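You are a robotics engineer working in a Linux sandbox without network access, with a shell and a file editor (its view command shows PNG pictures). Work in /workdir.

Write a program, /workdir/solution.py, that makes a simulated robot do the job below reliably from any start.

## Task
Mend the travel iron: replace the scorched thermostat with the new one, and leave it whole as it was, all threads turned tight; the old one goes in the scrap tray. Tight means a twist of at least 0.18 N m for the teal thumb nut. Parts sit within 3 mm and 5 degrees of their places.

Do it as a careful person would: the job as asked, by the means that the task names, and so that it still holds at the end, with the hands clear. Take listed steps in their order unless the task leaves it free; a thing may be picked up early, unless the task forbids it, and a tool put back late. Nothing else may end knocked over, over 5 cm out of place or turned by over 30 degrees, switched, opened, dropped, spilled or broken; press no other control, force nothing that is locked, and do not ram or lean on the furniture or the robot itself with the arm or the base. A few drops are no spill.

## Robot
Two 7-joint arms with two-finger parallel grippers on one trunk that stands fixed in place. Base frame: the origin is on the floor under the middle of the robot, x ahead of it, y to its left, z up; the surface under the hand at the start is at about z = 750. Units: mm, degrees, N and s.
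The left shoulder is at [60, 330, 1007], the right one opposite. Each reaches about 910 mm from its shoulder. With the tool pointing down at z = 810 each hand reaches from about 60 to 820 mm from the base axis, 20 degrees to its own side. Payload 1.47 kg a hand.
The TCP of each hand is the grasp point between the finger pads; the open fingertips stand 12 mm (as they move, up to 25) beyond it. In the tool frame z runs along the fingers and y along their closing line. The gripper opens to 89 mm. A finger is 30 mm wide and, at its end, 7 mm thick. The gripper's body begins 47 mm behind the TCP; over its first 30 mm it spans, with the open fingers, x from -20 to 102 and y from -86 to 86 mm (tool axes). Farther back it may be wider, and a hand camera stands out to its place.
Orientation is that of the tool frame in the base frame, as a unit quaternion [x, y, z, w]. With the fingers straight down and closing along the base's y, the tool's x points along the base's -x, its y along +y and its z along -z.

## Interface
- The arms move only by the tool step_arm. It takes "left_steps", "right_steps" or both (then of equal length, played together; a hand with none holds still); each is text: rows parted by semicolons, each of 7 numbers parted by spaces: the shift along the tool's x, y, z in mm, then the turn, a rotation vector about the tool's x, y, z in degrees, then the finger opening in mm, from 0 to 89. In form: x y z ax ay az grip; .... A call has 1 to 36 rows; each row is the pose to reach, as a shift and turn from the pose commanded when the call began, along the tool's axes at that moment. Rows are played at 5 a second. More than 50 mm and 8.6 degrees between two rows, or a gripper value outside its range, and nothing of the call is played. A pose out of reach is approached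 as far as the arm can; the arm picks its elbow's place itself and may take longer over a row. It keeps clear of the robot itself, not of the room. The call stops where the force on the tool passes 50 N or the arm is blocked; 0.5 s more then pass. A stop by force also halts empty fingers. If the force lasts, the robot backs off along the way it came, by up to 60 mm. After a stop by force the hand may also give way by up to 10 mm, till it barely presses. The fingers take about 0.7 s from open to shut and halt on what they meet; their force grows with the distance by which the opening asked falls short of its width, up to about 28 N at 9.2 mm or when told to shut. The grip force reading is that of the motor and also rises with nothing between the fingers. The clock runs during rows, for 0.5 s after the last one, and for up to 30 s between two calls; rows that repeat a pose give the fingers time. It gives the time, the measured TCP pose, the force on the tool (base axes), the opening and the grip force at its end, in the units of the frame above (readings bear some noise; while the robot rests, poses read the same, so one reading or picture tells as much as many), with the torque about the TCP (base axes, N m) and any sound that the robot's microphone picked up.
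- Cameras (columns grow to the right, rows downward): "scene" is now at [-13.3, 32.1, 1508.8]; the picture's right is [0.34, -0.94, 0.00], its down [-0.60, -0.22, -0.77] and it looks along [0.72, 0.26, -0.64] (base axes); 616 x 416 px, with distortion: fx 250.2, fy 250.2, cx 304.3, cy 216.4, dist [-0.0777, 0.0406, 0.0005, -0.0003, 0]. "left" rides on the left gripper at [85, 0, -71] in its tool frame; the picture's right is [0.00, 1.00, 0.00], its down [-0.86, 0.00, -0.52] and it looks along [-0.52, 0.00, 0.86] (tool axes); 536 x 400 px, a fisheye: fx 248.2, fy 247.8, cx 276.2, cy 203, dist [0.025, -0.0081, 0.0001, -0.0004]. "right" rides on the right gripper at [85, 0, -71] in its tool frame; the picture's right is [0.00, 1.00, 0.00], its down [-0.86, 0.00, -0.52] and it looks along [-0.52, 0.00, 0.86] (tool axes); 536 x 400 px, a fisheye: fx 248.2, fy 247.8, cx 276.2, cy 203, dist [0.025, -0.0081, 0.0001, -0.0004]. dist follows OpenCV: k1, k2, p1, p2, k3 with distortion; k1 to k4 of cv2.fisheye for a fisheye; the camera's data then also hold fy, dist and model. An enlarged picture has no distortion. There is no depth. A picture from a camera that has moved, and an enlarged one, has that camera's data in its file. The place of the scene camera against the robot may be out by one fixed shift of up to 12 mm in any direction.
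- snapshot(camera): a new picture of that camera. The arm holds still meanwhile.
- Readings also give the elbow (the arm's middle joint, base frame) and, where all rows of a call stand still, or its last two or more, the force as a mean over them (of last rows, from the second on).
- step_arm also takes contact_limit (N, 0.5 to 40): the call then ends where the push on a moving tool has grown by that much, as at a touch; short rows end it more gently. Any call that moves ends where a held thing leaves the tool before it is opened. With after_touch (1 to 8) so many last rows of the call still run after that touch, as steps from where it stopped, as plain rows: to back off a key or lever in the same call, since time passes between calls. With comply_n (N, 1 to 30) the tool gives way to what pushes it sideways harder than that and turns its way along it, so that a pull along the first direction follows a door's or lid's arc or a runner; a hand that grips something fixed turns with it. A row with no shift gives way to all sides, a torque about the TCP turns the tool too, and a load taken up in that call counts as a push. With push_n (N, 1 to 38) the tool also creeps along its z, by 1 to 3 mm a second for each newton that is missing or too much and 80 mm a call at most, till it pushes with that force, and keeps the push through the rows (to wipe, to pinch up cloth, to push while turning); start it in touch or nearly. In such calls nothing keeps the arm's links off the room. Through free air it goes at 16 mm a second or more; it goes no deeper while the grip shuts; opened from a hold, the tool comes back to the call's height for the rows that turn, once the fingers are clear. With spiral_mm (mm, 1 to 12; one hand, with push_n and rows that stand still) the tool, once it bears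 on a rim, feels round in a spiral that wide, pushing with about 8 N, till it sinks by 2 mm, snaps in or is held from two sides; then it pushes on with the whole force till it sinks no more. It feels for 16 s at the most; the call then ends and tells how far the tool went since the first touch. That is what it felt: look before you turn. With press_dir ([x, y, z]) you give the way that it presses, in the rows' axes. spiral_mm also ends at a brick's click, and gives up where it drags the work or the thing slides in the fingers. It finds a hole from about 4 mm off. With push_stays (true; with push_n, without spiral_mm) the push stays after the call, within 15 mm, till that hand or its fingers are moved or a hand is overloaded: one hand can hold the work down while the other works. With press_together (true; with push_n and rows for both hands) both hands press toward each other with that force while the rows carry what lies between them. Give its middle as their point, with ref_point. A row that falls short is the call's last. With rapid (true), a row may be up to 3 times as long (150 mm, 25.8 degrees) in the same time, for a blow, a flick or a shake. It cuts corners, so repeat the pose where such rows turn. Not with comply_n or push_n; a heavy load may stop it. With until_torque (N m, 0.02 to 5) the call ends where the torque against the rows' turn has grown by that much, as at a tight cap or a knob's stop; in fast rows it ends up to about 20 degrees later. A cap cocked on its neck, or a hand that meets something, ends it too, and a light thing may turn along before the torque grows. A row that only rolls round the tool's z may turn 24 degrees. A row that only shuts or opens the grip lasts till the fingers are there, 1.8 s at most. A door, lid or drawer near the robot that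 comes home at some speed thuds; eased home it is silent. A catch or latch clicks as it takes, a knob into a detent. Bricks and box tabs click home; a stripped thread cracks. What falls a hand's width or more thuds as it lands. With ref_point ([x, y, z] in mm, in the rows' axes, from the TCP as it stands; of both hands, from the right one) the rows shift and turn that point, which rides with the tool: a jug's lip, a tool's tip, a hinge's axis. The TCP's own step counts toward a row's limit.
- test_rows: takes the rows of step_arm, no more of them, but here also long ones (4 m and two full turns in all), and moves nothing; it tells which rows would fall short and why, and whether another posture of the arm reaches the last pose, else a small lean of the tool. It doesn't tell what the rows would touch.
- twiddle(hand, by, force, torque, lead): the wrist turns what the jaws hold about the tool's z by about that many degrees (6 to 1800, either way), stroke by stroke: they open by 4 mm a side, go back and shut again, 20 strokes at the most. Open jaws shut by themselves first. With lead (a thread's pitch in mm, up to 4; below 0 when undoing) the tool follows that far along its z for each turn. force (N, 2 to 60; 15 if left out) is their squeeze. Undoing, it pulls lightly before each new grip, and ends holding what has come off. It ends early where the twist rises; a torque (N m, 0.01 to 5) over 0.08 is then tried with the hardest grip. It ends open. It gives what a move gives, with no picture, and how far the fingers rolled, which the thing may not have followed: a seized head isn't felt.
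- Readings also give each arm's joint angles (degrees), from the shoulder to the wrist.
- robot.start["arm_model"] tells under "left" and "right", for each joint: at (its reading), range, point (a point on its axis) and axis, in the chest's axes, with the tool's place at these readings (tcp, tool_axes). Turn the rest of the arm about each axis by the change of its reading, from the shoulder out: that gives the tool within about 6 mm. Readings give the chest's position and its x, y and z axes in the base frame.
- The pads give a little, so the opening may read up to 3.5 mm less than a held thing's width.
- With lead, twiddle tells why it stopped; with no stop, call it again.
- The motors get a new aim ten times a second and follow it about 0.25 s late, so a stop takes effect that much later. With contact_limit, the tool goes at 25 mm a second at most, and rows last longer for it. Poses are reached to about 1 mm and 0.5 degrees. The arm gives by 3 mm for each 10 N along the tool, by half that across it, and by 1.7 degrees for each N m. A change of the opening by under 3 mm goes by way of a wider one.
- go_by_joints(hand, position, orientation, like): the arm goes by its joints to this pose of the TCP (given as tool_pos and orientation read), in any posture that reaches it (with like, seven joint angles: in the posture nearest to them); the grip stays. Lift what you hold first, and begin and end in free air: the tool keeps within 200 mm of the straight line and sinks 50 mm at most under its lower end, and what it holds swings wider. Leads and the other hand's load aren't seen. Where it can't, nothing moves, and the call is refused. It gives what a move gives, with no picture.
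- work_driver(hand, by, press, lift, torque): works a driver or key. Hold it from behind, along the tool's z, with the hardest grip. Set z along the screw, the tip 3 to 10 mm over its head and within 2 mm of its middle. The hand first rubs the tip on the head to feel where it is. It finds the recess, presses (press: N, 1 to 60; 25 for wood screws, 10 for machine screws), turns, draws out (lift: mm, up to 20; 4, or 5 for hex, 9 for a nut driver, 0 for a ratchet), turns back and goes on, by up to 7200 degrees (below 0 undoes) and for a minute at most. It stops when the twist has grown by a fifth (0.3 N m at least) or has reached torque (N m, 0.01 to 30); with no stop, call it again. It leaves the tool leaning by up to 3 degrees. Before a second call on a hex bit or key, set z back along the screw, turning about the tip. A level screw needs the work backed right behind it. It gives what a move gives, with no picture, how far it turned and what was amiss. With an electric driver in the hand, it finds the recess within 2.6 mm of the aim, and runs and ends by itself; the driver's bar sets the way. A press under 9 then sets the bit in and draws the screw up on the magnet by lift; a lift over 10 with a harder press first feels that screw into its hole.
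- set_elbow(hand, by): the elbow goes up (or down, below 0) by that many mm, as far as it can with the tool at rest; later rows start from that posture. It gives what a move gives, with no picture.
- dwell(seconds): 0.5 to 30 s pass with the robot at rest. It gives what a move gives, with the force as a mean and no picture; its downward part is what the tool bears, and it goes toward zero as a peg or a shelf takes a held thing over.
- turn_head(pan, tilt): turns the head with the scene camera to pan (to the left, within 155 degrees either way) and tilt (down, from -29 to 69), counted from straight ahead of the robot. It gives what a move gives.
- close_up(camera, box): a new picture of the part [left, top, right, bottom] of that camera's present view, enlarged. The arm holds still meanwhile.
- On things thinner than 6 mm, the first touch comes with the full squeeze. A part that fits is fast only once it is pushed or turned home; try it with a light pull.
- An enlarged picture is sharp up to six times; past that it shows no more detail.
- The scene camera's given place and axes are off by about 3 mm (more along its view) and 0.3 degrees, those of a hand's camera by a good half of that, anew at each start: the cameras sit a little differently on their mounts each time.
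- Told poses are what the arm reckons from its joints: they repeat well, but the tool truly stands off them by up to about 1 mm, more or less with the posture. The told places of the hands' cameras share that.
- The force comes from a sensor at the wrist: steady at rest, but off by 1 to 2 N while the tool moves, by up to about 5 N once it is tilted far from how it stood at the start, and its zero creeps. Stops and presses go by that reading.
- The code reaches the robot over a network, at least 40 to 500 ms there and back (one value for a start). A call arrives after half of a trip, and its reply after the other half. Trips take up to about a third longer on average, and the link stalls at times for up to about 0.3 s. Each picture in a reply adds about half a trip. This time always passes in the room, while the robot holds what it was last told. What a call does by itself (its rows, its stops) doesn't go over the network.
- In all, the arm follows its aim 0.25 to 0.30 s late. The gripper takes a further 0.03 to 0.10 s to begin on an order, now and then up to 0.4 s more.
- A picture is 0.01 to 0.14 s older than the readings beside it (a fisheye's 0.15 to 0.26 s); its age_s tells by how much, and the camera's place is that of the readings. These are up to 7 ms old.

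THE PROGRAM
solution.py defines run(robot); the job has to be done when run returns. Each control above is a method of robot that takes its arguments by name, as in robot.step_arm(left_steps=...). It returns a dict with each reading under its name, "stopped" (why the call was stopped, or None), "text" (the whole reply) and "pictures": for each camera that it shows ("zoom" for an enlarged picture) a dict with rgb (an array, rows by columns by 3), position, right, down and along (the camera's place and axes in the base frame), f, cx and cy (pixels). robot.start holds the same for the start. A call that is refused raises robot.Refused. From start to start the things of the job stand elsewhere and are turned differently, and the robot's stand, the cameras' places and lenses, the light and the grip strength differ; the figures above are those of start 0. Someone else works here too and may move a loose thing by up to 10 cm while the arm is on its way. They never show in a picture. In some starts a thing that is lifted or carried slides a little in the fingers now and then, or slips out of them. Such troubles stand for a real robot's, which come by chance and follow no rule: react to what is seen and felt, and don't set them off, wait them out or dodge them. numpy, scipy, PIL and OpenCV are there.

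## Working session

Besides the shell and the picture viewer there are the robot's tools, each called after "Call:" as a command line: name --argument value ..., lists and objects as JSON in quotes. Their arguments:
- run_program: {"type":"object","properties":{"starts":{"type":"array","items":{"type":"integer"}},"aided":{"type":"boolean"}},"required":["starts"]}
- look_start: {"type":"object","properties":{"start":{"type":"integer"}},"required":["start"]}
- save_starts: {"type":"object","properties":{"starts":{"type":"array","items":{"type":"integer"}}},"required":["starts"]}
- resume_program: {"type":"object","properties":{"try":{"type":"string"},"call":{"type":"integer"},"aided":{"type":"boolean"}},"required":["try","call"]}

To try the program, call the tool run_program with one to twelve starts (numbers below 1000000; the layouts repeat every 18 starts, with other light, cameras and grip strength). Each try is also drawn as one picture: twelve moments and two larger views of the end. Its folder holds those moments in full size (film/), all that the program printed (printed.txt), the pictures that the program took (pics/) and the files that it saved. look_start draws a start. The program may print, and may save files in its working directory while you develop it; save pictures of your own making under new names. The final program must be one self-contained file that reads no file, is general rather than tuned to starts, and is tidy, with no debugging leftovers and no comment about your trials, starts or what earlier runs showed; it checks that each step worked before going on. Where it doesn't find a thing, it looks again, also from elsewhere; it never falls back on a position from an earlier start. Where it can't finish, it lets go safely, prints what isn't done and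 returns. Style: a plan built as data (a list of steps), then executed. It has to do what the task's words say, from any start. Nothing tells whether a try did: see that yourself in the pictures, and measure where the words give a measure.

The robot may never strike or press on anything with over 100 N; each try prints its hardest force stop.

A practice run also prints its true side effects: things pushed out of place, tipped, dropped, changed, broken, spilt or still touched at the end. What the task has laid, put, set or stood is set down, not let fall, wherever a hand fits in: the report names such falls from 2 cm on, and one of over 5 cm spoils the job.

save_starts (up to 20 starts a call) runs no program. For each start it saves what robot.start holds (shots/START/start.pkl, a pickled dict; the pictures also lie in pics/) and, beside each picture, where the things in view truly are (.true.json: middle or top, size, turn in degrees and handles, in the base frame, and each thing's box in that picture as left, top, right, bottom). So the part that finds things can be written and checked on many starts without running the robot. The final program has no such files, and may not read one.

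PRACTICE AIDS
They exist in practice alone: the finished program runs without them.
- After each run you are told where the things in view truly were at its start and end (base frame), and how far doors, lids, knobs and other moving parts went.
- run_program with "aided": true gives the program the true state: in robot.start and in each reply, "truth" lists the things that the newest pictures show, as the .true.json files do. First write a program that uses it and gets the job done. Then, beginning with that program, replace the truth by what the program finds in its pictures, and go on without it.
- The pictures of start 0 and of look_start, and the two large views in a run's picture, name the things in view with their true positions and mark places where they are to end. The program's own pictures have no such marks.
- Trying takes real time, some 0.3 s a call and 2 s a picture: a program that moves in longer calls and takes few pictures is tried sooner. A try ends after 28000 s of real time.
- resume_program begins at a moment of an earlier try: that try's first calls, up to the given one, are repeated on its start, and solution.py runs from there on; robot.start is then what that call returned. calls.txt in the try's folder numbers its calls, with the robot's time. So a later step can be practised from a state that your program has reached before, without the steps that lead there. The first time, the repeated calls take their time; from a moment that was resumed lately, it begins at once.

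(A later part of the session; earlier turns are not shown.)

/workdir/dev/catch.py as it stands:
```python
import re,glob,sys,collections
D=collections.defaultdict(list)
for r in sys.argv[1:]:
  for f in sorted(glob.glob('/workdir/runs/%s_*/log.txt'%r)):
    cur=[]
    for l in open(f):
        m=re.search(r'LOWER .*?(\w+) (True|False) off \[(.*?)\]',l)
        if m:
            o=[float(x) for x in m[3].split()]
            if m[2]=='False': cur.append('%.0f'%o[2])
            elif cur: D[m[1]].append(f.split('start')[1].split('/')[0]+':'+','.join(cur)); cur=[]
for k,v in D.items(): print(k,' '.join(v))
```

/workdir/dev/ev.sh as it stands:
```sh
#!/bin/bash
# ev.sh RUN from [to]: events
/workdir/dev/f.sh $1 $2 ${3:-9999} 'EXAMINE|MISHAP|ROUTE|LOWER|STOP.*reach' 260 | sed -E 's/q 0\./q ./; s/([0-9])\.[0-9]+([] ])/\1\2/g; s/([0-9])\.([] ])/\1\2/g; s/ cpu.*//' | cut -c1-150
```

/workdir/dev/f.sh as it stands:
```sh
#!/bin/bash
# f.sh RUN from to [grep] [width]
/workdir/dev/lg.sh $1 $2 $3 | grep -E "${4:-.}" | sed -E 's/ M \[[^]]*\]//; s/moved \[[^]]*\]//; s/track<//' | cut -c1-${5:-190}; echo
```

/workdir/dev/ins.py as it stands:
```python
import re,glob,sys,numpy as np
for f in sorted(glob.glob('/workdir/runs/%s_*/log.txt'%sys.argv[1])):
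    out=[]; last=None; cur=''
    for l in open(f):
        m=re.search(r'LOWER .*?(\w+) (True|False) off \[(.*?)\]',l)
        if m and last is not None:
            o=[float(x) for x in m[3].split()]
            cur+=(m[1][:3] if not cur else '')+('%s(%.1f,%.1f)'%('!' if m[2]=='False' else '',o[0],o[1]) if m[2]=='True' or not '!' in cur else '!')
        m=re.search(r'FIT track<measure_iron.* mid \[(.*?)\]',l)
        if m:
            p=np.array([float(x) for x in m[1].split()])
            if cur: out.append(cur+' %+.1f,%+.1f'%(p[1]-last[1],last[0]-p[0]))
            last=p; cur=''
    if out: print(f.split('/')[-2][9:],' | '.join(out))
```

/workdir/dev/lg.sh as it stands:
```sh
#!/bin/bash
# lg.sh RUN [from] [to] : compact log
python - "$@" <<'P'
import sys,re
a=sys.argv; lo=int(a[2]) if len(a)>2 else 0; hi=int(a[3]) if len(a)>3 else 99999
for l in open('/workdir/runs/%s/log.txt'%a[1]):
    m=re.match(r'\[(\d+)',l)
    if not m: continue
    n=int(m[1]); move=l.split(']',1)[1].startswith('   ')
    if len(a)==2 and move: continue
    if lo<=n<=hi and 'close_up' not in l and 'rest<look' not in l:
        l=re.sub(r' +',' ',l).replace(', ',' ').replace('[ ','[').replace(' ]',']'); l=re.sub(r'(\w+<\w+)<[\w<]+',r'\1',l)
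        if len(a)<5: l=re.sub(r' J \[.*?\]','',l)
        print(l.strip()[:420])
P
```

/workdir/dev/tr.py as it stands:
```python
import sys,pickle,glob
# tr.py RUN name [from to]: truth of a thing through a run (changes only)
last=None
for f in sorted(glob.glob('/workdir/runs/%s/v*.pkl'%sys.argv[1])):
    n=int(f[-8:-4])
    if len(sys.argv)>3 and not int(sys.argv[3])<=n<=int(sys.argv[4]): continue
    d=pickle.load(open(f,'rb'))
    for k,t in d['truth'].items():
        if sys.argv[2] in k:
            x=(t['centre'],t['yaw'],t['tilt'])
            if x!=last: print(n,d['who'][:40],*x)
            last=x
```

Call:
run_program --starts '[30,31,32,33,34,35,44,45,46,49,50,51]' --aided true

```text
start 30: the program ran to its end; ended at 1478 s after 708 calls; force stops 0; side effects: none; picture: runs/020_start30/film.png
truly, at the start (base frame, mm): new thermostat middle [655.0, -86.0, 770.0], turned 107.0 degrees; teal iron skirt middle [643.0, 102.0, 780.0], turned -90.0 degrees; grey heat wheel middle [643.0, 80.0, 805.0], turned -90.0 degrees; blue water tank middle [643.0, 143.0, 814.0], turned -90.0 degrees; white iron handle middle [643.0, 83.0, 828.0], turned -90.0 degrees; teal thumb nut middle [643.0, 132.0, 867.0], turned -90.0 degrees; scrap tray top [578.0, -189.0, 754.0], turned -129.0 degrees; scrap tray middle [578.0, -189.0, 762.0], turned -129.0 degrees; iron soleplate middle [643.0, 102.0, 813.0], turned -90.0 degrees
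truly, at the end (base frame, mm): new thermostat middle [644.0, 80.0, 790.0], turned 91.0 degrees; teal iron skirt middle [644.0, 102.0, 780.0], turned -89.0 degrees; grey heat wheel middle [644.0, 80.0, 805.0], turned -89.0 degrees; blue water tank middle [642.0, 143.0, 814.0], turned -88.0 degrees; white iron handle middle [644.0, 83.0, 828.0], turned -89.0 degrees; teal thumb nut middle [643.0, 132.0, 867.0], turned 145.0 degrees; scorched thermostat middle [575.0, -188.0, 774.0], turned -39.0 degrees; scrap tray top [578.0, -189.0, 754.0], turned -129.0 degrees
Trying again: the left arm stopped on its way: stopped in row 1 (left hand): the held thing left the tool; the commanded pose is now the measured one.
Trying again: the new thermostat sticks 5 mm over its seat.
Trying again: the left arm stopped on its way: stopped in row 11 (left hand): the held thing left the tool; the commanded pose is now the measured one.
Trying again: the left arm stopped on its way: stopped in row 12 (left hand): the held thing left the tool; the commanded pose is now the measured one.
The iron is mended.

start 31: the program ran to its end; ended at 1088 s after 491 calls; force stops 0; side effects: none; picture: runs/020_start31/film.png
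truly, at the start (base frame, mm): new thermostat middle [518.0, -228.0, 770.0], turned 135.0 degrees; teal iron skirt middle [693.0, 52.0, 780.0], turned -90.0 degrees; grey heat wheel middle [693.0, 30.0, 805.0], turned -90.0 degrees; blue water tank middle [693.0, 93.0, 814.0], turned -90.0 degrees; white iron handle middle [693.0, 33.0, 828.0], turned -90.0 degrees; teal thumb nut middle [693.0, 82.0, 867.0], turned -90.0 degrees; scrap tray top [559.0, -22.0, 754.0], turned 50.0 degrees; scrap tray middle [559.0, -22.0, 762.0], turned 50.0 degrees
truly, at the end (base frame, mm): new thermostat middle [694.0, 29.0, 790.0], turned 90.0 degrees; teal iron skirt middle [694.0, 51.0, 780.0], turned -90.0 degrees; grey heat wheel middle [694.0, 29.0, 805.0], turned -89.0 degrees; blue water tank middle [694.0, 93.0, 814.0], turned -90.0 degrees; white iron handle middle [693.0, 32.0, 828.0], turned -90.0 degrees; teal thumb nut middle [693.0, 81.0, 867.0], turned 44.0 degrees; scorched thermostat middle [559.0, -22.0, 774.0], turned -40.0 degrees; scrap tray top [559.0, -22.0, 754.0], turned 50.0 degrees
The iron is mended.

start 32: the program ran to its end; ended at 1256 s after 562 calls; force stops 0; side effects: none; picture: runs/020_start32/film.png
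truly, at the start (base frame, mm): new thermostat middle [516.0, -154.0, 770.0], turned 113.0 degrees; teal iron skirt middle [543.0, 202.0, 780.0], turned -90.0 degrees; grey heat wheel middle [543.0, 180.0, 805.0], turned -90.0 degrees; blue water tank middle [543.0, 243.0, 814.0], turned -90.0 degrees; white iron handle middle [543.0, 183.0, 828.0], turned -90.0 degrees; teal thumb nut middle [543.0, 232.0, 867.0], turned -90.0 degrees; scrap tray top [663.0, -50.0, 754.0], turned -90.0 degrees; iron soleplate middle [543.0, 202.0, 813.0], turned -90.0 degrees
truly, at the end (base frame, mm): new thermostat middle [544.0, 179.0, 790.0], turned 91.0 degrees; teal iron skirt middle [543.0, 202.0, 780.0], turned -89.0 degrees; grey heat wheel middle [544.0, 179.0, 805.0], turned -89.0 degrees; blue water tank middle [542.0, 242.0, 814.0], turned -88.0 degrees; white iron handle middle [543.0, 182.0, 828.0], turned -89.0 degrees; teal thumb nut middle [543.0, 232.0, 867.0], turned 37.0 degrees; scorched thermostat middle [663.0, -36.0, 774.0], turned -90.0 degrees; scrap tray top [663.0, -50.0, 754.0], turned -90.0 degrees
Trying again: the water tank slipped out of the fingers.
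Trying again: the fingers met something at the skirt.
Trying again: the left arm stopped on its way: stopped in row 7 (left hand): the held thing left the tool; the commanded pose is now the measured one.
The iron is mended.

start 33: the program ran to its end; ended at 1157 s after 517 calls; force stops 0; side effects: none; picture: runs/020_start33/film.png
truly, at the start (base frame, mm): new thermostat middle [543.0, -115.0, 770.0], turned -48.0 degrees; teal iron skirt middle [543.0, 52.0, 780.0], turned -90.0 degrees; grey heat wheel middle [543.0, 30.0, 805.0], turned -90.0 degrees; blue water tank middle [543.0, 93.0, 814.0], turned -90.0 degrees; white iron handle middle [543.0, 33.0, 828.0], turned -90.0 degrees; teal thumb nut middle [543.0, 82.0, 867.0], turned -90.0 degrees; scrap tray top [663.0, -200.0, 754.0], turned -90.0 degrees; scrap tray middle [663.0, -200.0, 762.0], turned -90.0 degrees; iron soleplate middle [543.0, 52.0, 813.0], turned -90.0 degrees
truly, at the end (base frame, mm): new thermostat middle [544.0, 30.0, 790.0], turned -89.0 degrees; teal iron skirt middle [543.0, 52.0, 780.0], turned -89.0 degrees; grey heat wheel middle [544.0, 30.0, 805.0], turned -88.0 degrees; blue water tank middle [542.0, 93.0, 814.0], turned -88.0 degrees; white iron handle middle [543.0, 33.0, 828.0], turned -89.0 degrees; teal thumb nut middle [543.0, 82.0, 867.0], turned 48.0 degrees; scorched thermostat middle [663.0, -200.0, 774.0], turned -90.0 degrees; scrap tray top [663.0, -200.0, 754.0], turned -90.0 degrees
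Trying again: the skirt slipped out of the fingers.
The iron is mended.

start 34: the program ran to its end; ended at 1108 s after 512 calls; force stops 0; side effects: none; picture: runs/020_start34/film.png
truly, at the start (base frame, mm): new thermostat middle [667.0, -65.0, 770.0], turned 113.0 degrees; teal iron skirt middle [693.0, 102.0, 780.0], turned -90.0 degrees; grey heat wheel middle [693.0, 80.0, 805.0], turned -90.0 degrees; blue water tank middle [693.0, 143.0, 814.0], turned -90.0 degrees; white iron handle middle [693.0, 83.0, 828.0], turned -90.0 degrees; teal thumb nut middle [693.0, 132.0, 867.0], turned -90.0 degrees; scrap tray top [536.0, -33.0, 754.0], turned -16.0 degrees; scrap tray middle [536.0, -33.0, 762.0], turned -16.0 degrees
truly, at the end (base frame, mm): teal iron skirt middle [693.0, 104.0, 780.0], turned -89.0 degrees; grey heat wheel middle [693.0, 81.0, 805.0], turned -89.0 degrees; blue water tank middle [693.0, 144.0, 814.0], turned -89.0 degrees; white iron handle middle [693.0, 85.0, 828.0], turned -89.0 degrees; teal thumb nut middle [693.0, 134.0, 867.0], turned 37.0 degrees; scorched thermostat middle [535.0, -32.0, 774.0], turned -107.0 degrees; scrap tray top [536.0, -33.0, 754.0], turned -16.0 degrees
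The iron is mended.

start 35: the program ran to its end; ended at 1138 s after 509 calls; force stops 0; side effects: none; picture: runs/020_start35/film.png
truly, at the start (base frame, mm): new thermostat middle [655.0, 124.0, 770.0], turned 55.0 degrees; teal iron skirt middle [543.0, 102.0, 780.0], turned -90.0 degrees; grey heat wheel middle [543.0, 80.0, 805.0], turned -90.0 degrees; blue water tank middle [543.0, 143.0, 814.0], turned -90.0 degrees; white iron handle middle [543.0, 83.0, 828.0], turned -90.0 degrees; teal thumb nut middle [543.0, 132.0, 867.0], turned -90.0 degrees; scrap tray top [430.0, -183.0, 754.0], turned 139.0 degrees; scrap tray middle [430.0, -183.0, 762.0], turned 139.0 degrees; iron soleplate middle [543.0, 102.0, 813.0], turned -90.0 degrees; leaflet middle [793.0, -30.0, 883.0], turned -88.0 degrees
truly, at the end (base frame, mm): new thermostat middle [544.0, 80.0, 790.0], turned 91.0 degrees; teal iron skirt middle [543.0, 102.0, 780.0], turned -89.0 degrees; grey heat wheel middle [544.0, 80.0, 805.0], turned -89.0 degrees; blue water tank middle [542.0, 143.0, 814.0], turned -89.0 degrees; white iron handle middle [543.0, 83.0, 828.0], turned -88.0 degrees; teal thumb nut middle [542.0, 132.0, 867.0], turned 46.0 degrees; scorched thermostat middle [431.0, -184.0, 774.0], turned -131.0 degrees; scrap tray top [430.0, -183.0, 754.0], turned 139.0 degrees
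The iron is mended.

start 44: the program ran to its end; ended at 1155 s after 572 calls; force stops 0; side effects: none; picture: runs/020_start44/film.png
truly, at the start (base frame, mm): new thermostat middle [665.0, -35.0, 770.0], turned 41.0 degrees; teal iron skirt middle [693.0, 152.0, 780.0], turned -90.0 degrees; grey heat wheel middle [693.0, 130.0, 805.0], turned -90.0 degrees; blue water tank middle [693.0, 193.0, 814.0], turned -90.0 degrees; white iron handle middle [693.0, 133.0, 828.0], turned -90.0 degrees; teal thumb nut middle [693.0, 182.0, 867.0], turned -90.0 degrees; scrap tray top [813.0, -100.0, 754.0], turned -90.0 degrees
truly, at the end (base frame, mm): new thermostat middle [694.0, 129.0, 790.0], turned 90.0 degrees; teal iron skirt middle [693.0, 151.0, 780.0], turned -90.0 degrees; grey heat wheel middle [695.0, 129.0, 805.0], turned -90.0 degrees; blue water tank middle [693.0, 192.0, 814.0], turned -90.0 degrees; white iron handle middle [693.0, 132.0, 828.0], turned -89.0 degrees; teal thumb nut middle [693.0, 181.0, 867.0], turned 129.0 degrees; scorched thermostat middle [814.0, -101.0, 774.0], turned 0.0 degrees; scrap tray top [813.0, -100.0, 754.0], turned -90.0 degrees
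Trying again: the left arm stopped on its way: stopped in row 7 (left hand): the held thing left the tool; the commanded pose is now the measured one.
Trying again: the left arm stopped on its way: stopped in row 9 (left hand): the held thing left the tool; the commanded pose is now the measured one.
The iron is mended.

start 45: the program ran to its end; ended at 1125 s after 498 calls; force stops 0; side effects: none; picture: runs/020_start45/film.png
truly, at the start (base frame, mm): new thermostat middle [552.0, -85.0, 770.0], turned 171.0 degrees; teal iron skirt middle [693.0, 102.0, 780.0], turned -90.0 degrees; grey heat wheel middle [693.0, 80.0, 805.0], turned -90.0 degrees; blue water tank middle [693.0, 143.0, 814.0], turned -90.0 degrees; white iron handle middle [693.0, 83.0, 828.0], turned -90.0 degrees; teal thumb nut middle [693.0, 132.0, 867.0], turned -90.0 degrees; scrap tray top [813.0, -150.0, 754.0], turned -90.0 degrees; iron soleplate middle [693.0, 102.0, 813.0], turned -90.0 degrees
truly, at the end (base frame, mm): new thermostat middle [693.0, 80.0, 790.0], turned 89.0 degrees; teal iron skirt middle [693.0, 102.0, 780.0], turned -91.0 degrees; grey heat wheel middle [694.0, 80.0, 805.0], turned -90.0 degrees; blue water tank middle [694.0, 144.0, 814.0], turned -91.0 degrees; white iron handle middle [693.0, 83.0, 828.0], turned -90.0 degrees; teal thumb nut middle [694.0, 132.0, 867.0], turned 41.0 degrees; scorched thermostat middle [813.0, -150.0, 774.0], turned 0.0 degrees; scrap tray top [813.0, -150.0, 754.0], turned -90.0 degrees
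The iron is mended.

start 46: the program ran to its end; ended at 968 s after 434 calls; force stops 0; side effects: none; picture: runs/020_start46/film.png
truly, at the start (base frame, mm): new thermostat middle [435.0, -146.0, 770.0], turned -148.0 degrees; teal iron skirt middle [543.0, 52.0, 780.0], turned -90.0 degrees; grey heat wheel middle [543.0, 30.0, 805.0], turned -90.0 degrees; blue water tank middle [543.0, 93.0, 814.0], turned -90.0 degrees; white iron handle middle [543.0, 33.0, 828.0], turned -90.0 degrees; teal thumb nut middle [543.0, 82.0, 867.0], turned -90.0 degrees; scrap tray top [484.0, -244.0, 754.0], turned -93.0 degrees; scrap tray middle [484.0, -244.0, 762.0], turned -93.0 degrees; iron soleplate middle [543.0, 52.0, 813.0], turned -90.0 degrees
truly, at the end (base frame, mm): new thermostat middle [544.0, 29.0, 790.0], turned -89.0 degrees; teal iron skirt middle [543.0, 51.0, 780.0], turned -89.0 degrees; grey heat wheel middle [544.0, 28.0, 805.0], turned -87.0 degrees; blue water tank middle [542.0, 92.0, 814.0], turned -88.0 degrees; white iron handle middle [543.0, 33.0, 828.0], turned -88.0 degrees; teal thumb nut middle [542.0, 82.0, 867.0], turned 45.0 degrees; scorched thermostat middle [484.0, -230.0, 774.0], turned -94.0 degrees; scrap tray top [484.0, -244.0, 754.0], turned -93.0 degrees
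The iron is mended.

start 49: the program ran to its end; ended at 947 s after 430 calls; force stops 0; side effects: none; picture: runs/020_start49/film.png
truly, at the start (base frame, mm): new thermostat middle [518.0, -228.0, 770.0], turned 135.0 degrees; teal iron skirt middle [693.0, 52.0, 780.0], turned -90.0 degrees; grey heat wheel middle [693.0, 30.0, 805.0], turned -90.0 degrees; blue water tank middle [693.0, 93.0, 814.0], turned -90.0 degrees; white iron handle middle [693.0, 33.0, 828.0], turned -90.0 degrees; teal thumb nut middle [693.0, 82.0, 867.0], turned -90.0 degrees; scrap tray top [559.0, -22.0, 754.0], turned 50.0 degrees; scrap tray middle [559.0, -22.0, 762.0], turned 50.0 degrees; iron soleplate middle [693.0, 52.0, 813.0], turned -90.0 degrees
truly, at the end (base frame, mm): new thermostat middle [694.0, 29.0, 790.0], turned 91.0 degrees; teal iron skirt middle [693.0, 52.0, 780.0], turned -89.0 degrees; grey heat wheel middle [694.0, 30.0, 805.0], turned -88.0 degrees; blue water tank middle [693.0, 93.0, 814.0], turned -89.0 degrees; white iron handle middle [693.0, 33.0, 828.0], turned -89.0 degrees; teal thumb nut middle [693.0, 82.0, 867.0], turned 40.0 degrees; scorched thermostat middle [559.0, -23.0, 774.0], turned -41.0 degrees; scrap tray top [559.0, -22.0, 754.0], turned 50.0 degrees
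The iron is mended.

start 50: the program ran to its end; ended at 999 s after 415 calls; force stops 0; side effects: none; picture: runs/020_start50/film.png
truly, at the start (base frame, mm): new thermostat middle [516.0, -154.0, 770.0], turned 113.0 degrees; teal iron skirt middle [543.0, 202.0, 780.0], turned -90.0 degrees; grey heat wheel middle [543.0, 180.0, 805.0], turned -90.0 degrees; blue water tank middle [543.0, 243.0, 814.0], turned -90.0 degrees; white iron handle middle [543.0, 183.0, 828.0], turned -90.0 degrees; teal thumb nut middle [543.0, 232.0, 867.0], turned -90.0 degrees; scrap tray top [663.0, -50.0, 754.0], turned -90.0 degrees; iron soleplate middle [543.0, 202.0, 813.0], turned -90.0 degrees; scrap tray middle [663.0, -50.0, 762.0], turned -90.0 degrees
truly, at the end (base frame, mm): new thermostat middle [544.0, 179.0, 790.0], turned 91.0 degrees; teal iron skirt middle [543.0, 202.0, 780.0], turned -89.0 degrees; grey heat wheel middle [544.0, 180.0, 805.0], turned -89.0 degrees; blue water tank middle [543.0, 243.0, 814.0], turned -89.0 degrees; white iron handle middle [543.0, 183.0, 828.0], turned -89.0 degrees; teal thumb nut middle [543.0, 232.0, 867.0], turned 46.0 degrees; scorched thermostat middle [663.0, -36.0, 774.0], turned -90.0 degrees; scrap tray top [663.0, -50.0, 754.0], turned -90.0 degrees
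The iron is mended.

start 51: the program ran to its end; ended at 1873 s after 926 calls; force stops 0; side effects: none; picture: runs/020_start51/film.png
truly, at the start (base frame, mm): new thermostat middle [543.0, -115.0, 770.0], turned -48.0 degrees; teal iron skirt middle [543.0, 52.0, 780.0], turned -90.0 degrees; grey heat wheel middle [543.0, 30.0, 805.0], turned -90.0 degrees; blue water tank middle [543.0, 93.0, 814.0], turned -90.0 degrees; white iron handle middle [543.0, 33.0, 828.0], turned -90.0 degrees; teal thumb nut middle [543.0, 82.0, 867.0], turned -90.0 degrees; scrap tray top [663.0, -200.0, 754.0], turned -90.0 degrees; scrap tray middle [663.0, -200.0, 762.0], turned -90.0 degrees; iron soleplate middle [543.0, 52.0, 813.0], turned -90.0 degrees
truly, at the end (base frame, mm): new thermostat middle [544.0, 33.0, 790.0], turned -90.0 degrees; teal iron skirt middle [544.0, 54.0, 780.0], turned -90.0 degrees; grey heat wheel middle [544.0, 33.0, 805.0], turned -90.0 degrees; blue water tank middle [590.0, 250.0, 766.0], turned -90.0 degrees; white iron handle middle [421.0, 519.0, 767.0], turned -90.0 degrees; teal thumb nut middle [510.0, 450.0, 759.0], turned 86.0 degrees; scorched thermostat middle [663.0, -199.0, 774.0], turned -90.0 degrees; scrap tray top [663.0, -200.0, 754.0], turned -90.0 degrees
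Trying again: the water tank sticks 60 mm over its seat.
Trying again: no hand can take the water tank to its place.
Trying again: no hand can take the water tank to its place.
Trying again: no hand can take the water tank to its place.
Trying again: no hand can take the water tank to its place.
Trying again: no hand can take the water tank to its place.
Trying again: no hand can take the water tank to its place.
Trying again: no hand can take the water tank to its place.
Stopped: it went wrong too often. Not done: put on the water tank; put on the handle; screw on the thumb nut; leave the iron where it stood; look over the table; see that the scorched thermostat is still in the tray; take the hands away.
```

```bash
cd /workdir; python dev/catch.py 020; python dev/ins.py 020; grep -n "STEP\|MISHAP" runs/020_start51/log.txt | sed -n 10,18p | cut -c1-120
```

```text
thermostat 30:5,5,5,5,8,5,8,10,5,6,5,5,6,5 44:5
tank 30:61 31:61,61 35:72,61,61 46:61
handle 30:9 33:28,28 34:28,28,28,27 35:10 46:28,28 49:29
skirt 33:64 35:64 51:74
nut 35:10 45:10
30 nut(0.1,-0.5)(0.6,-0.4)(-0.4,-0.4)(0.5,0.1)(-0.4,-0.4)(0.8,-0.1) +0.0,+0.0 | the!(0.6,-0.0)!!!!!!!!!!!!! -0.9,-0.1 | the(-0.1,0.5) -0.2,-0.3 | ski(-0.3,-0.4) +0.0,+0.3 | whe(-0.5,-0.8) -0.5,-0.7 | tan!(-0.5,0.1)(-0.0,-0.3) +0.0,-0.0 | han!(-0.1,0.2)(-0.1,-0.3) +0.2,-0.0 | nut(0.5,0.2) -0.8,+1.0
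31 the(0.2,-0.3)(-0.7,0.2) -0.6,+0.3 | ski(-0.0,-0.7) -0.1,-0.2 | whe(0.1,0.1) -0.1,-0.1 | tan!(-0.1,-0.6)!(0.2,-0.5) -0.2,+0.1 | han(-0.0,0.0) +0.3,+0.0 | nut(0.0,-0.1) -0.3,-0.0
32 tan(-0.5,-0.4)(0.1,-0.2)(-0.2,0.0)(-0.5,-0.0) +0.0,+0.4 | the(-0.1,-0.5) +0.3,-0.2 | ski(-0.7,-0.8) -0.6,-0.1 | whe(-0.3,-0.7) +0.3,-0.0 | tan(-0.1,-0.4) +0.2,-0.0 | han(-0.1,0.1) -0.0,-0.2 | nut(0.4,0.1) -1.0,-0.1
33 ski(0.6,-0.3)(0.3,-0.2) -0.2,-0.1 | the(-0.3,0.2) +0.3,-0.1 | ski!(0.0,-0.1)(-1.0,-0.8) -0.1,-0.5 | whe(-0.3,-0.2) -0.1,-0.4 | tan(-0.4,0.1) +0.2,-0.0 | han!(-0.2,-0.2)!(-1.0,0.7) -0.2,+0.7 | nut(0.2,0.1) -0.4,+0.4
34 the(0.2,0.5)(-0.2,-0.3) +0.5,+0.1 | ski(-0.5,-0.7) -0.4,-0.3 | whe(0.1,-0.4) -0.1,+0.0 | tan(0.1,0.1) -0.1,+0.3 | han!(-0.0,0.2)!!!(0.5,-0.1) +0.4,-0.2 | nut(0.2,-0.7) -0.1,-0.4
35 the(0.5,-0.1)(0.0,0.1) +0.0,+0.0 | ski!(0.8,-0.1)(-0.7,-0.2) -0.9,-0.1 | whe(-0.4,-0.3) +0.0,+0.0 | tan!(-0.0,-0.4)!!(0.5,0.5) +0.2,-0.3 | han!(0.0,-0.1)(-0.3,-0.3) -0.3,-0.1 | nut!(-0.0,-0.1)(0.1,0.0) -1.1,+0.4
44 nut(0.2,-0.3)(0.2,-0.1)(0.4,0.2)(0.3,-0.6)(0.2,-0.1)(-0.3,-0.4)(-0.7,0.0) +0.6,-0.3 | the!(0.4,0.3)(0.5,0.1) -0.3,+0.0 | ski(0.1,0.0) +0.1,+0.4 | whe(0.2,-0.6) -0.1,-0.1 | tan(-0.2,-0.3) +0.0,-0.2 | han(-0.1,-0.7) -0.1,-0.5 | nut(0.2,0.2) -0.5,+0.7
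45 the(-0.3,-0.5) +0.1,-0.1 | ski(-0.4,-0.0) -0.7,+0.1 | whe(-0.5,-0.2) +0.0,+0.1 | tan(0.5,-0.6) -0.2,-0.3 | han(-0.1,-0.1) +0.2,-0.1 | nut!(-0.3,-0.0)(0.5,-0.6) +0.8,+0.0
46 the(0.2,0.2) -0.3,+0.4 | ski(-0.4,-0.5) -0.3,-0.3 | whe(-0.4,-0.1) +0.1,-0.0 | tan!(-0.6,0.2)(-0.5,-0.6) -0.0,-0.2 | han!(-0.3,-0.3)!(0.5,0.3) +0.6,+0.4 | nut(-0.2,-0.3) -1.1,+0.4
49 the(-0.2,-0.1) +0.1,+0.0 | ski(0.2,-0.6) +0.5,-0.0 | whe(0.6,-0.3) -0.1,-0.4 | tan(-0.1,-0.5) +0.1,-0.3 | han!(0.5,-0.1)(-0.2,0.4) -0.2,+0.2 | nut(-0.1,-0.5) -1.5,+0.4
50 the(-0.2,-0.2) -0.1,-0.1 | ski(0.3,-0.6) +0.0,-0.5 | whe(-0.0,-1.0) -0.1,-0.1 | tan(-0.8,-0.4) +0.0,-0.0 | han(-0.3,0.0) -0.1,+0.4 | nut(0.3,0.1) -1.9,-0.6
51 the(-0.2,-0.1) +1.5,-0.1 | ski!(1.6,-0.3)(-0.7,-1.1) +0.2,-0.6 | whe(-0.5,-0.8) +0.1,-0.1 | tan!(-0.5,0.2)!!!!!!!!!!!!! +0.4,+0.0
319:[229 497] STEP 9 put in the new thermostat
365:[261 536] STEP 10 put on the skirt
417:[295 583] STEP 11 put on the heat wheel
459:[324 620] STEP 12 put on the water tank
584:[398 690] MISHAP ('the water tank sticks 60 mm over its seat',)
655:[453 810] STEP 12 put on the water tank
656:[453 810] MISHAP ('no hand can take the water tank to its place',)
720:[503 921] STEP 12 put on the water tank
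721:[503 921] MISHAP ('no hand can take the water tank to its place',)
```

```bash
cd /workdir && dev/f.sh 020_start51 0 30 "CAL" 200; dev/f.sh 020_start51 220 325 "FIT measure_iron" 170; dev/f.sh 020_start51 325 398 "FIT check_hold|feel<lower" 200 | sed -E 's/\{.contact_limit.: /{/; s/tint 1.00 n 1.1//; s/check_hold<//; s/feel<lower l//' | cut -c1-130 | uniq -w 10; dev/ev.sh 020_start51 398 453; python dev/tr.py 020_start51 skirt | tail -12
```

```text
[30 40] CAL left [3.81 0.85 -1.59] [-0.22 0.09 -0.06] plate [543.79 46.65 751.22 -0. -0. 89.95] sole [543.16 47.73 751.22 -0. -0. 90.06] cpu 1.1


[336 636] FIT pick tank q 0.93  mid [550.55 349.89 815.15] yaw 90.3 tilt 0.0  ERR [-0.45 0.89 1.15] yaw -90.0 tilt 0
[341 645] FIT hover tank q 0.94  mid [543.48 97.38 908.25] yaw 90.7 tilt 0.0  ERR [0.48 0.38 1.25] yaw -89.0 tilt 0
[344 649]  [543.5 73.2 891.1] yaw 91.8 lean 0.3 F [0.6 -0.7 0.7] w 43.0 g 28.4 {3.5} STOP
[346 650] FIT lower tank q 0.93  mid [542.8 96.83 874.83] yaw 91.2 tilt 0.1  ERR [-0.2 0.83 0.83] yaw -89.0 tilt 0
[348 652]  [544.0 73.6 891.3] yaw 91.8 lean 0.2 F [0.1 -1.0 -0.1] w 43.0 g 28.0 {6} STOP
[350 653] FIT lower tank q 0.94  mid [543.4 96.83 875.06] yaw 91.2 tilt 0.1  ERR [-0.6 0.83 1.06] yaw -89.0 tilt 0
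[352 655]  [542.8 73.6 890.9] yaw 91.6 lean 0.5 F [0.6 -2.0 -0.4] w 43.0 g 27.7 {6} STOP
[354 656] FIT lower tank q 0.93  mid [542.23 96.92 874.79] yaw 91.1 tilt 0.4  ERR [0.23 -0.08 0.79] yaw -89.0 tilt 0
[356 658]  [544.0 73.8 891.1] yaw 91.5 lean 0.3 F [0.8 -2.9 0.2] w 43.0 g 27.5 {6} STOP
[358 659] FIT lower tank q 0.93  mid [543.55 96.93 875.] yaw 91.1 tilt 0.1  ERR [-0.45 0.93 1.] yaw -89.0 tilt 0
[360 661]  [543.5 74.0 891.0] yaw 91.3 lean 0.8 F [1.2 -3.7 -0.5] w 43.0 g 27.4 {6} STOP
[362 662] FIT lower tank q 0.93  mid [543.27 96.95 874.82] yaw 90.8 tilt 0.5  ERR [0.27 -0.05 0.82] yaw -89.0 tilt 1
[364 664]  [542.4 73.7 891.1] yaw 91.5 lean 0.4 F [1.2 -2.7 -0.1] w 43.0 g 28.1 {6} STOP
[366 665] FIT lower tank q 0.92  mid [541.68 96.86 875.15] yaw 91.4 tilt 0.3  ERR [-0.32 -0.14 1.15] yaw -89.0 tilt 0
[368 667]  [544.2 73.8 890.9] yaw 91.3 lean 0.5 F [0.7 -3.0 -0.5] w 43.0 g 27.9 {6} STOP
[370 668] FIT lower tank q 0.92  mid [543.84 96.88 874.94] yaw 90.9 tilt 0.3  ERR [-0.16 0.88 0.94] yaw -89.0 tilt 1
[372 670]  [543.4 74.5 891.3] yaw 90.9 lean 0.9 F [1.3 -3.8 -0.3] w 43.0 g 27.8 {6} STOP
[374 671] FIT lower tank q 0.93  mid [542.41 97.55 875.75] yaw 90.9 tilt 0.0  ERR [0.41 0.55 0.75] yaw -89.0 tilt 1
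[376 673]  [543.2 73.8 891.3] yaw 91.6 lean 0.3 F [0.5 -2.8 0.4] w 43.0 g 27.8 {6} STOP
[378 674] FIT lower tank q 0.93  mid [542.59 96.99 875.64] yaw 91.2 tilt 0.4  ERR [0.59 -0.01 0.64] yaw -89.0 tilt 1
[380 676]  [543.8 73.9 891.0] yaw 91.3 lean 0.6 F [1.3 -3.9 -0.4] w 43.0 g 27.7 {6} STOP
[382 677] FIT lower tank q 0.94  mid [543.48 96.89 875.14] yaw 90.9 tilt 0.3  ERR [-0.52 -0.11 1.14] yaw -89.0 tilt 0
[384 679]  [542.2 75.1 891.5] yaw 91.1 lean 0.9 F [1.2 -4.0 -0.8] w 43.0 g 27.8 {6} STOP
[386 680] FIT lower tank q 0.94  mid [541.51 98.07 875.89] yaw 91.3 tilt 0.1  ERR [0.51 0.07 0.89] yaw -89.0 tilt 0
[388 683]  [544.1 73.5 891.2] yaw 91.7 lean 0.3 F [0.3 -2.8 -0.1] w 43.0 g 27.7 {6} STOP
[390 683] FIT lower tank q 0.93  mid [543.68 97.21 875.76] yaw 91.4 tilt 0.7  ERR [-0.32 0.21 0.76] yaw -89.0 tilt 1
[392 686]  [543.9 74.2 891.4] yaw 91.5 lean 0.8 F [0.7 -2.6 -0.3] w 43.0 g 27.6 {6} STOP
[394 687] FIT lower tank q 0.94  mid [543.48 97.06 875.43] yaw 91.2 tilt 0.5  ERR [-0.52 0.06 1.43] yaw -89.0 tilt 0
[396 689]  [542.3 73.4 890.7] yaw 91.5 lean 0.3 F [0.3 -0.4 0.1] w 43.0 g 27.6 {6} STOP
[398 690] FIT lower tank q 0.93  mid [541.41 96.64 875.27] yaw 91.2 tilt 0.2  ERR [0.41 0.64 1.27] yaw -89.0 tilt 1

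[398 690] LOWER water tank False off [-0 1 60 -0 -0 0] F [1 -1 -0]
[398 690] MISHAP ('the water tank sticks 60 mm over its seat',)
[433 739] EXAMINE water tank [591 241 767] q .70 [590 239 782 -124 -124 3]
[447 771] EXAMINE water tank [543 88 815] q .77 [568 42 789 -122 -115 25]
[453 810] MISHAP ('no hand can take the water tank to its place',)

346 view<look<check_hold<lower [544.0, 54.0, 780.0] -89.0 0
354 view<look<check_hold<lower [544.0, 54.0, 781.0] -89.0 0
358 view<look<check_hold<lower [544.0, 54.0, 780.0] -89.0 0
362 view<look<check_hold<lower [544.0, 54.0, 781.0] -89.0 0
366 view<look<check_hold<lower [544.0, 55.0, 781.0] -89.0 0
370 view<look<check_hold<lower [544.0, 54.0, 781.0] -89.0 0
374 view<look<check_hold<lower [544.0, 55.0, 781.0] -89.0 1
382 view<look<check_hold<lower [544.0, 55.0, 781.0] -89.0 0
386 view<look<check_hold<lower [544.0, 55.0, 782.0] -89.0 1
390 view<look<check_hold<lower [544.0, 55.0, 781.0] -89.0 0
394 view<look<check_hold<lower [544.0, 55.0, 781.0] -90.0 0
414 view<scene_view<take_stock<recover [544.0, 54.0, 780.0] -90.0 0
```

```bash
cd /workdir && dev/f.sh 020_start51 0 40 "FIT|ALIGN|CAL|go<" 170 | sed -E 's/ F \[.*//'; dev/f.sh 020_start51 220 325 "FIT.*measure_iron" 150; grep -h "CAL left" runs/019_*/log.txt runs/020_*/log.txt | sed -E 's/ +/ /g' | cut -c1-150 | sed -E 's/ sole.*//'; grep -h -B1 "CAL left" runs/019_*/log.txt runs/020_*/log.txt | grep -o "q 0.*" | tr '\n' ' '; ls runs/020_start51 | grep -E "^[fv]00[0-3]"
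```

```text
[6 7] FIT spot<find_iron iron q 0.27 tint 0.78 n 3/1 mid [627.42 820.55 822.09] yaw 0.1 tilt 0.0 
[7 7] FIT spot<find_iron iron q 0.94 tint 0.50 n 3/1 mid [549.62 58.03 816.5] yaw 90.1 tilt 0.0 
[8 12] go<travel l [430.6 659.9 931.0] yaw 109.8 lean 0.3
[9 16] go<travel l [549.3 348.7 929.7] yaw 90.1 lean 0.1
[19 23] go<travel l [549.9 348.1 926.5] yaw 90.1 lean 0.1
[20 28] go<travel l [549.8 100.7 927.5] yaw -131.5 lean 0.2
[21 30] go<travel l [550.2 26.4 927.4] yaw -89.8 lean 0.0
[24 32] go<travel l [550.2 26.6 927.3] yaw -89.8 lean 0.0
[25 35] go<travel l [509.9 47.4 927.2] yaw 179.7 lean 0.1
[28 39] go<travel l [542.2 78.9 926.9] yaw 89.7 lean 0.0
[30 40] ALIGN q 0.67
[30 40] CAL left [3.81 0.85 -1.59] [-0.22 0.09 -0.06] plate [543.79 46.65 751.22 -0. -0. 89.95] sole [543.16 47.73 751.22 -0. -0. 90.06] cpu 1.1
[31 46] go<travel l [449.6 561.8 926.9] yaw 147.5 lean 0.1
[32 47] go<travel l [430.4 659.9 927.3] yaw 159.0 lean 0.2
[33 49] go<travel l [430.0 659.1 1009.7] yaw 159.0 lean 0.1
[36 51] FIT spot<find tray q 0.87 tint 0.92 n 3/1 mid [664.46 -205.77 763.02] yaw 90.1 tilt 0.0 
[38 51] FIT spot<find thermostat q 0.99 tint 0.80 n 3/1 mid [543.26 -120.37 770.77] yaw 132.8 tilt 0.0  ERR [0.26 -5.37 0.77] yaw -48.0 tilt 0
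[40 54] go<travel l [430.3 660.5 914.1] yaw 110.0 lean 0.1

[229 497] FIT measure_iron iron q 0.42 tint 1.00 n 1/1 mid [542.94 47.87 814.72] yaw 90.5 tilt 0.0  ERR [-0.06 -5.13 1.72] yaw -89.0 tilt 0
[229 497] FIT measure_iron iron q 0.78 tint 1.00 n 4/1 mid [543.08 54.07 814.72] yaw 91.1 tilt 0.0  ERR [0.08 1.07 1.72] yaw -89.0 tilt 0
[259 535] FIT measure_iron iron q 0.81 tint 1.00 n 1/1 mid [543.14 55.52 814.72] yaw 91.1 tilt 0.0  ERR [0.14 1.52 1.72] yaw -89.0 tilt 0
[259 535] FIT measure_iron iron q 0.81 tint 1.00 n 4/1 mid [543.14 55.52 814.72] yaw 91.1 tilt 0.0  ERR [0.14 1.52 1.72] yaw -89.0 tilt 0
[293 582] FIT measure_iron iron q 0.77 tint 1.00 n 1/1 mid [543.71 55.73 814.72] yaw 90.9 tilt 0.0  ERR [0.71 1.73 1.72] yaw -89.0 tilt 0
[293 582] FIT measure_iron iron q 0.77 tint 1.00 n 4/1 mid [543.71 55.73 814.72] yaw 90.9 tilt 0.0  ERR [0.71 1.73 1.72] yaw -89.0 tilt 0
[322 619] FIT measure_iron iron q 0.84 tint 1.00 n 1/1 mid [543.85 55.86 814.72] yaw 91.2 tilt 0.0  ERR [0.85 1.86 1.72] yaw -89.0 tilt 0
[322 619] FIT measure_iron iron q 0.85 tint 1.00 n 4/1 mid [543.79 55.89 814.72] yaw 91.1 tilt 0.0  ERR [0.79 1.89 1.72] yaw -89.0 tilt 0

[29 37] CAL left [-1.78 -1.83 2.65] [0.1 0.11 0.15] plate [642.87 151.81 750. -0. -0. 89.89]
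[36 41] CAL left [0.07 1.01 1.55] [ 0.08 0.07 -0.02] plate [743.16 201.69 749.39 -0. -0. 90. ]
[32 48] CAL left [ 0.23 0.66 -1. ] [-0.13 0.12 0.04] plate [693.11 201.86 749.48 -0. -0. 89.9 ]
[29 45] CAL left [-1.91 1.01 1.22] [-0.28 0.27 -0.03] plate [642.74 151.95 749.19 -0. -0. 90.18]
[30 42] CAL left [ 0.38 0.27 -1.71] [-0.02 0.13 -0.08] plate [692.78 151.81 749.05 -0. -0. 89.96]
[30 38] CAL left [0.61 0.93 0.03] [-0.03 0.12 0.08] plate [592.87 201.84 749.12 -0. -0. 89.98]
[30 47] CAL left [ 0.04 -1.15 0.68] [ 0.01 -0.25 0.12] plate [643.37 101.11 749.33 -0. -0. 89.81]
[28 42] CAL left [ 2.55 0.38 -3.85] [-0.08 0.21 -0.06] plate [594.08 201.2 750.58 -0. -0. 90.06]
[32 43] CAL left [ 1.63 -0.22 0.42] [-0.25 0.09 -0.14] plate [693.17 152.18 748.93 -0. -0. 90.15]
[30 40] CAL left [-2.12 -0.25 0.16] [0.13 0.15 0.17] plate [692.91 103.25 748.85 -0. 0. 90.15]
[31 51] CAL left [-0.7 0.21 0.84] [0.08 0.15 0.12] plate [543. 52.24 749.27 0. 0. 90. ]
[30 44] CAL left [ 2.23 0.96 -4.24] [0.13 0.04 0.04] plate [642.62 201.48 750.34 -0. -0. 90.09]
[29 45] CAL left [-0.53 0.08 2. ] [ 0.12 0.05 -0.23] plate [643.38 101.99 749.32 -0. -0. 89.97]
[28 39] CAL left [-0.61 1.54 1.18] [-0.21 -0.01 0.02] plate [692. 52.28 749.44 0. -0. 89.97]
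[29 44] CAL left [0.78 0.16 1.17] [ 0.02 0.05 -0.06] plate [542.61 201.76 749.09 -0. -0. 89.9 ]
[30 44] CAL left [ 0.74 0.29 -0.03] [0.1 0.02 0.1 ] plate [543.93 52.5 749.73 -0. -0. 89.78]
[30 42] CAL left [0.58 0.73 0.08] [-0.01 0.23 0.23] plate [691.84 101.51 749.24 0. 0. 89.96]
[29 42] CAL left [-0.96 -1.39 0.98] [-0.02 0.17 0.18] plate [543.33 102.01 749.32 -0. -0. 89.89]
[32 46] CAL left [-0.79 0.56 -1.59] [-0.01 -0.22 0.12] plate [692.19 150.58 749.18 -0. -0. 89.86]
[31 46] CAL left [-0.73 -0.73 1.58] [-0.13 -0.07 -0.1 ] plate [692.96 102.39 749.52 -0. -0. 89.96]
[30 41] CAL left [0.48 0.95 0.07] [-0.07 -0.18 -0.04] plate [543.08 52.06 749.47 -0. -0. 89.96]
[29 39] CAL left [ 1.01 -0.35 -1.9 ] [-0.2 0.12 0.02] plate [693.09 51.81 749.14 -0. -0. 90. ]
[28 42] CAL left [-0.63 -1.26 -0.21] [0.03 0.07 0.08] plate [543.53 202.21 749.27 -0. -0. 90.18]
[30 40] CAL left [ 3.81 0.85 -1.59] [-0.22 0.09 -0.06] plate [543.79 46.65 751.22 -0. -0. 89.95]
q 0.88 q 0.89 q 0.89 q 0.61 q 0.90 q 0.92 q 0.69 q 0.80 q 0.87 q 0.90 q 0.90 q 0.85 q 0.88 q 0.92 q 0.92 q 0.90 q 0.89 q 0.91 q 0.90 q 0.88 q 0.90 q 0.91 q 0.89 q 0.67 f0006_iron.jpg
f0007_iron.jpg
f0036_tray.jpg
f0038_thermostat.jpg
v0005.pkl
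v0006.pkl
v0007.pkl
v0012.pkl
v0015.pkl
v0018.pkl
v0023.pkl
v0027.pkl
v0030.pkl
v0035.pkl
v0036.pkl
v0037.pkl
v0038.pkl
```

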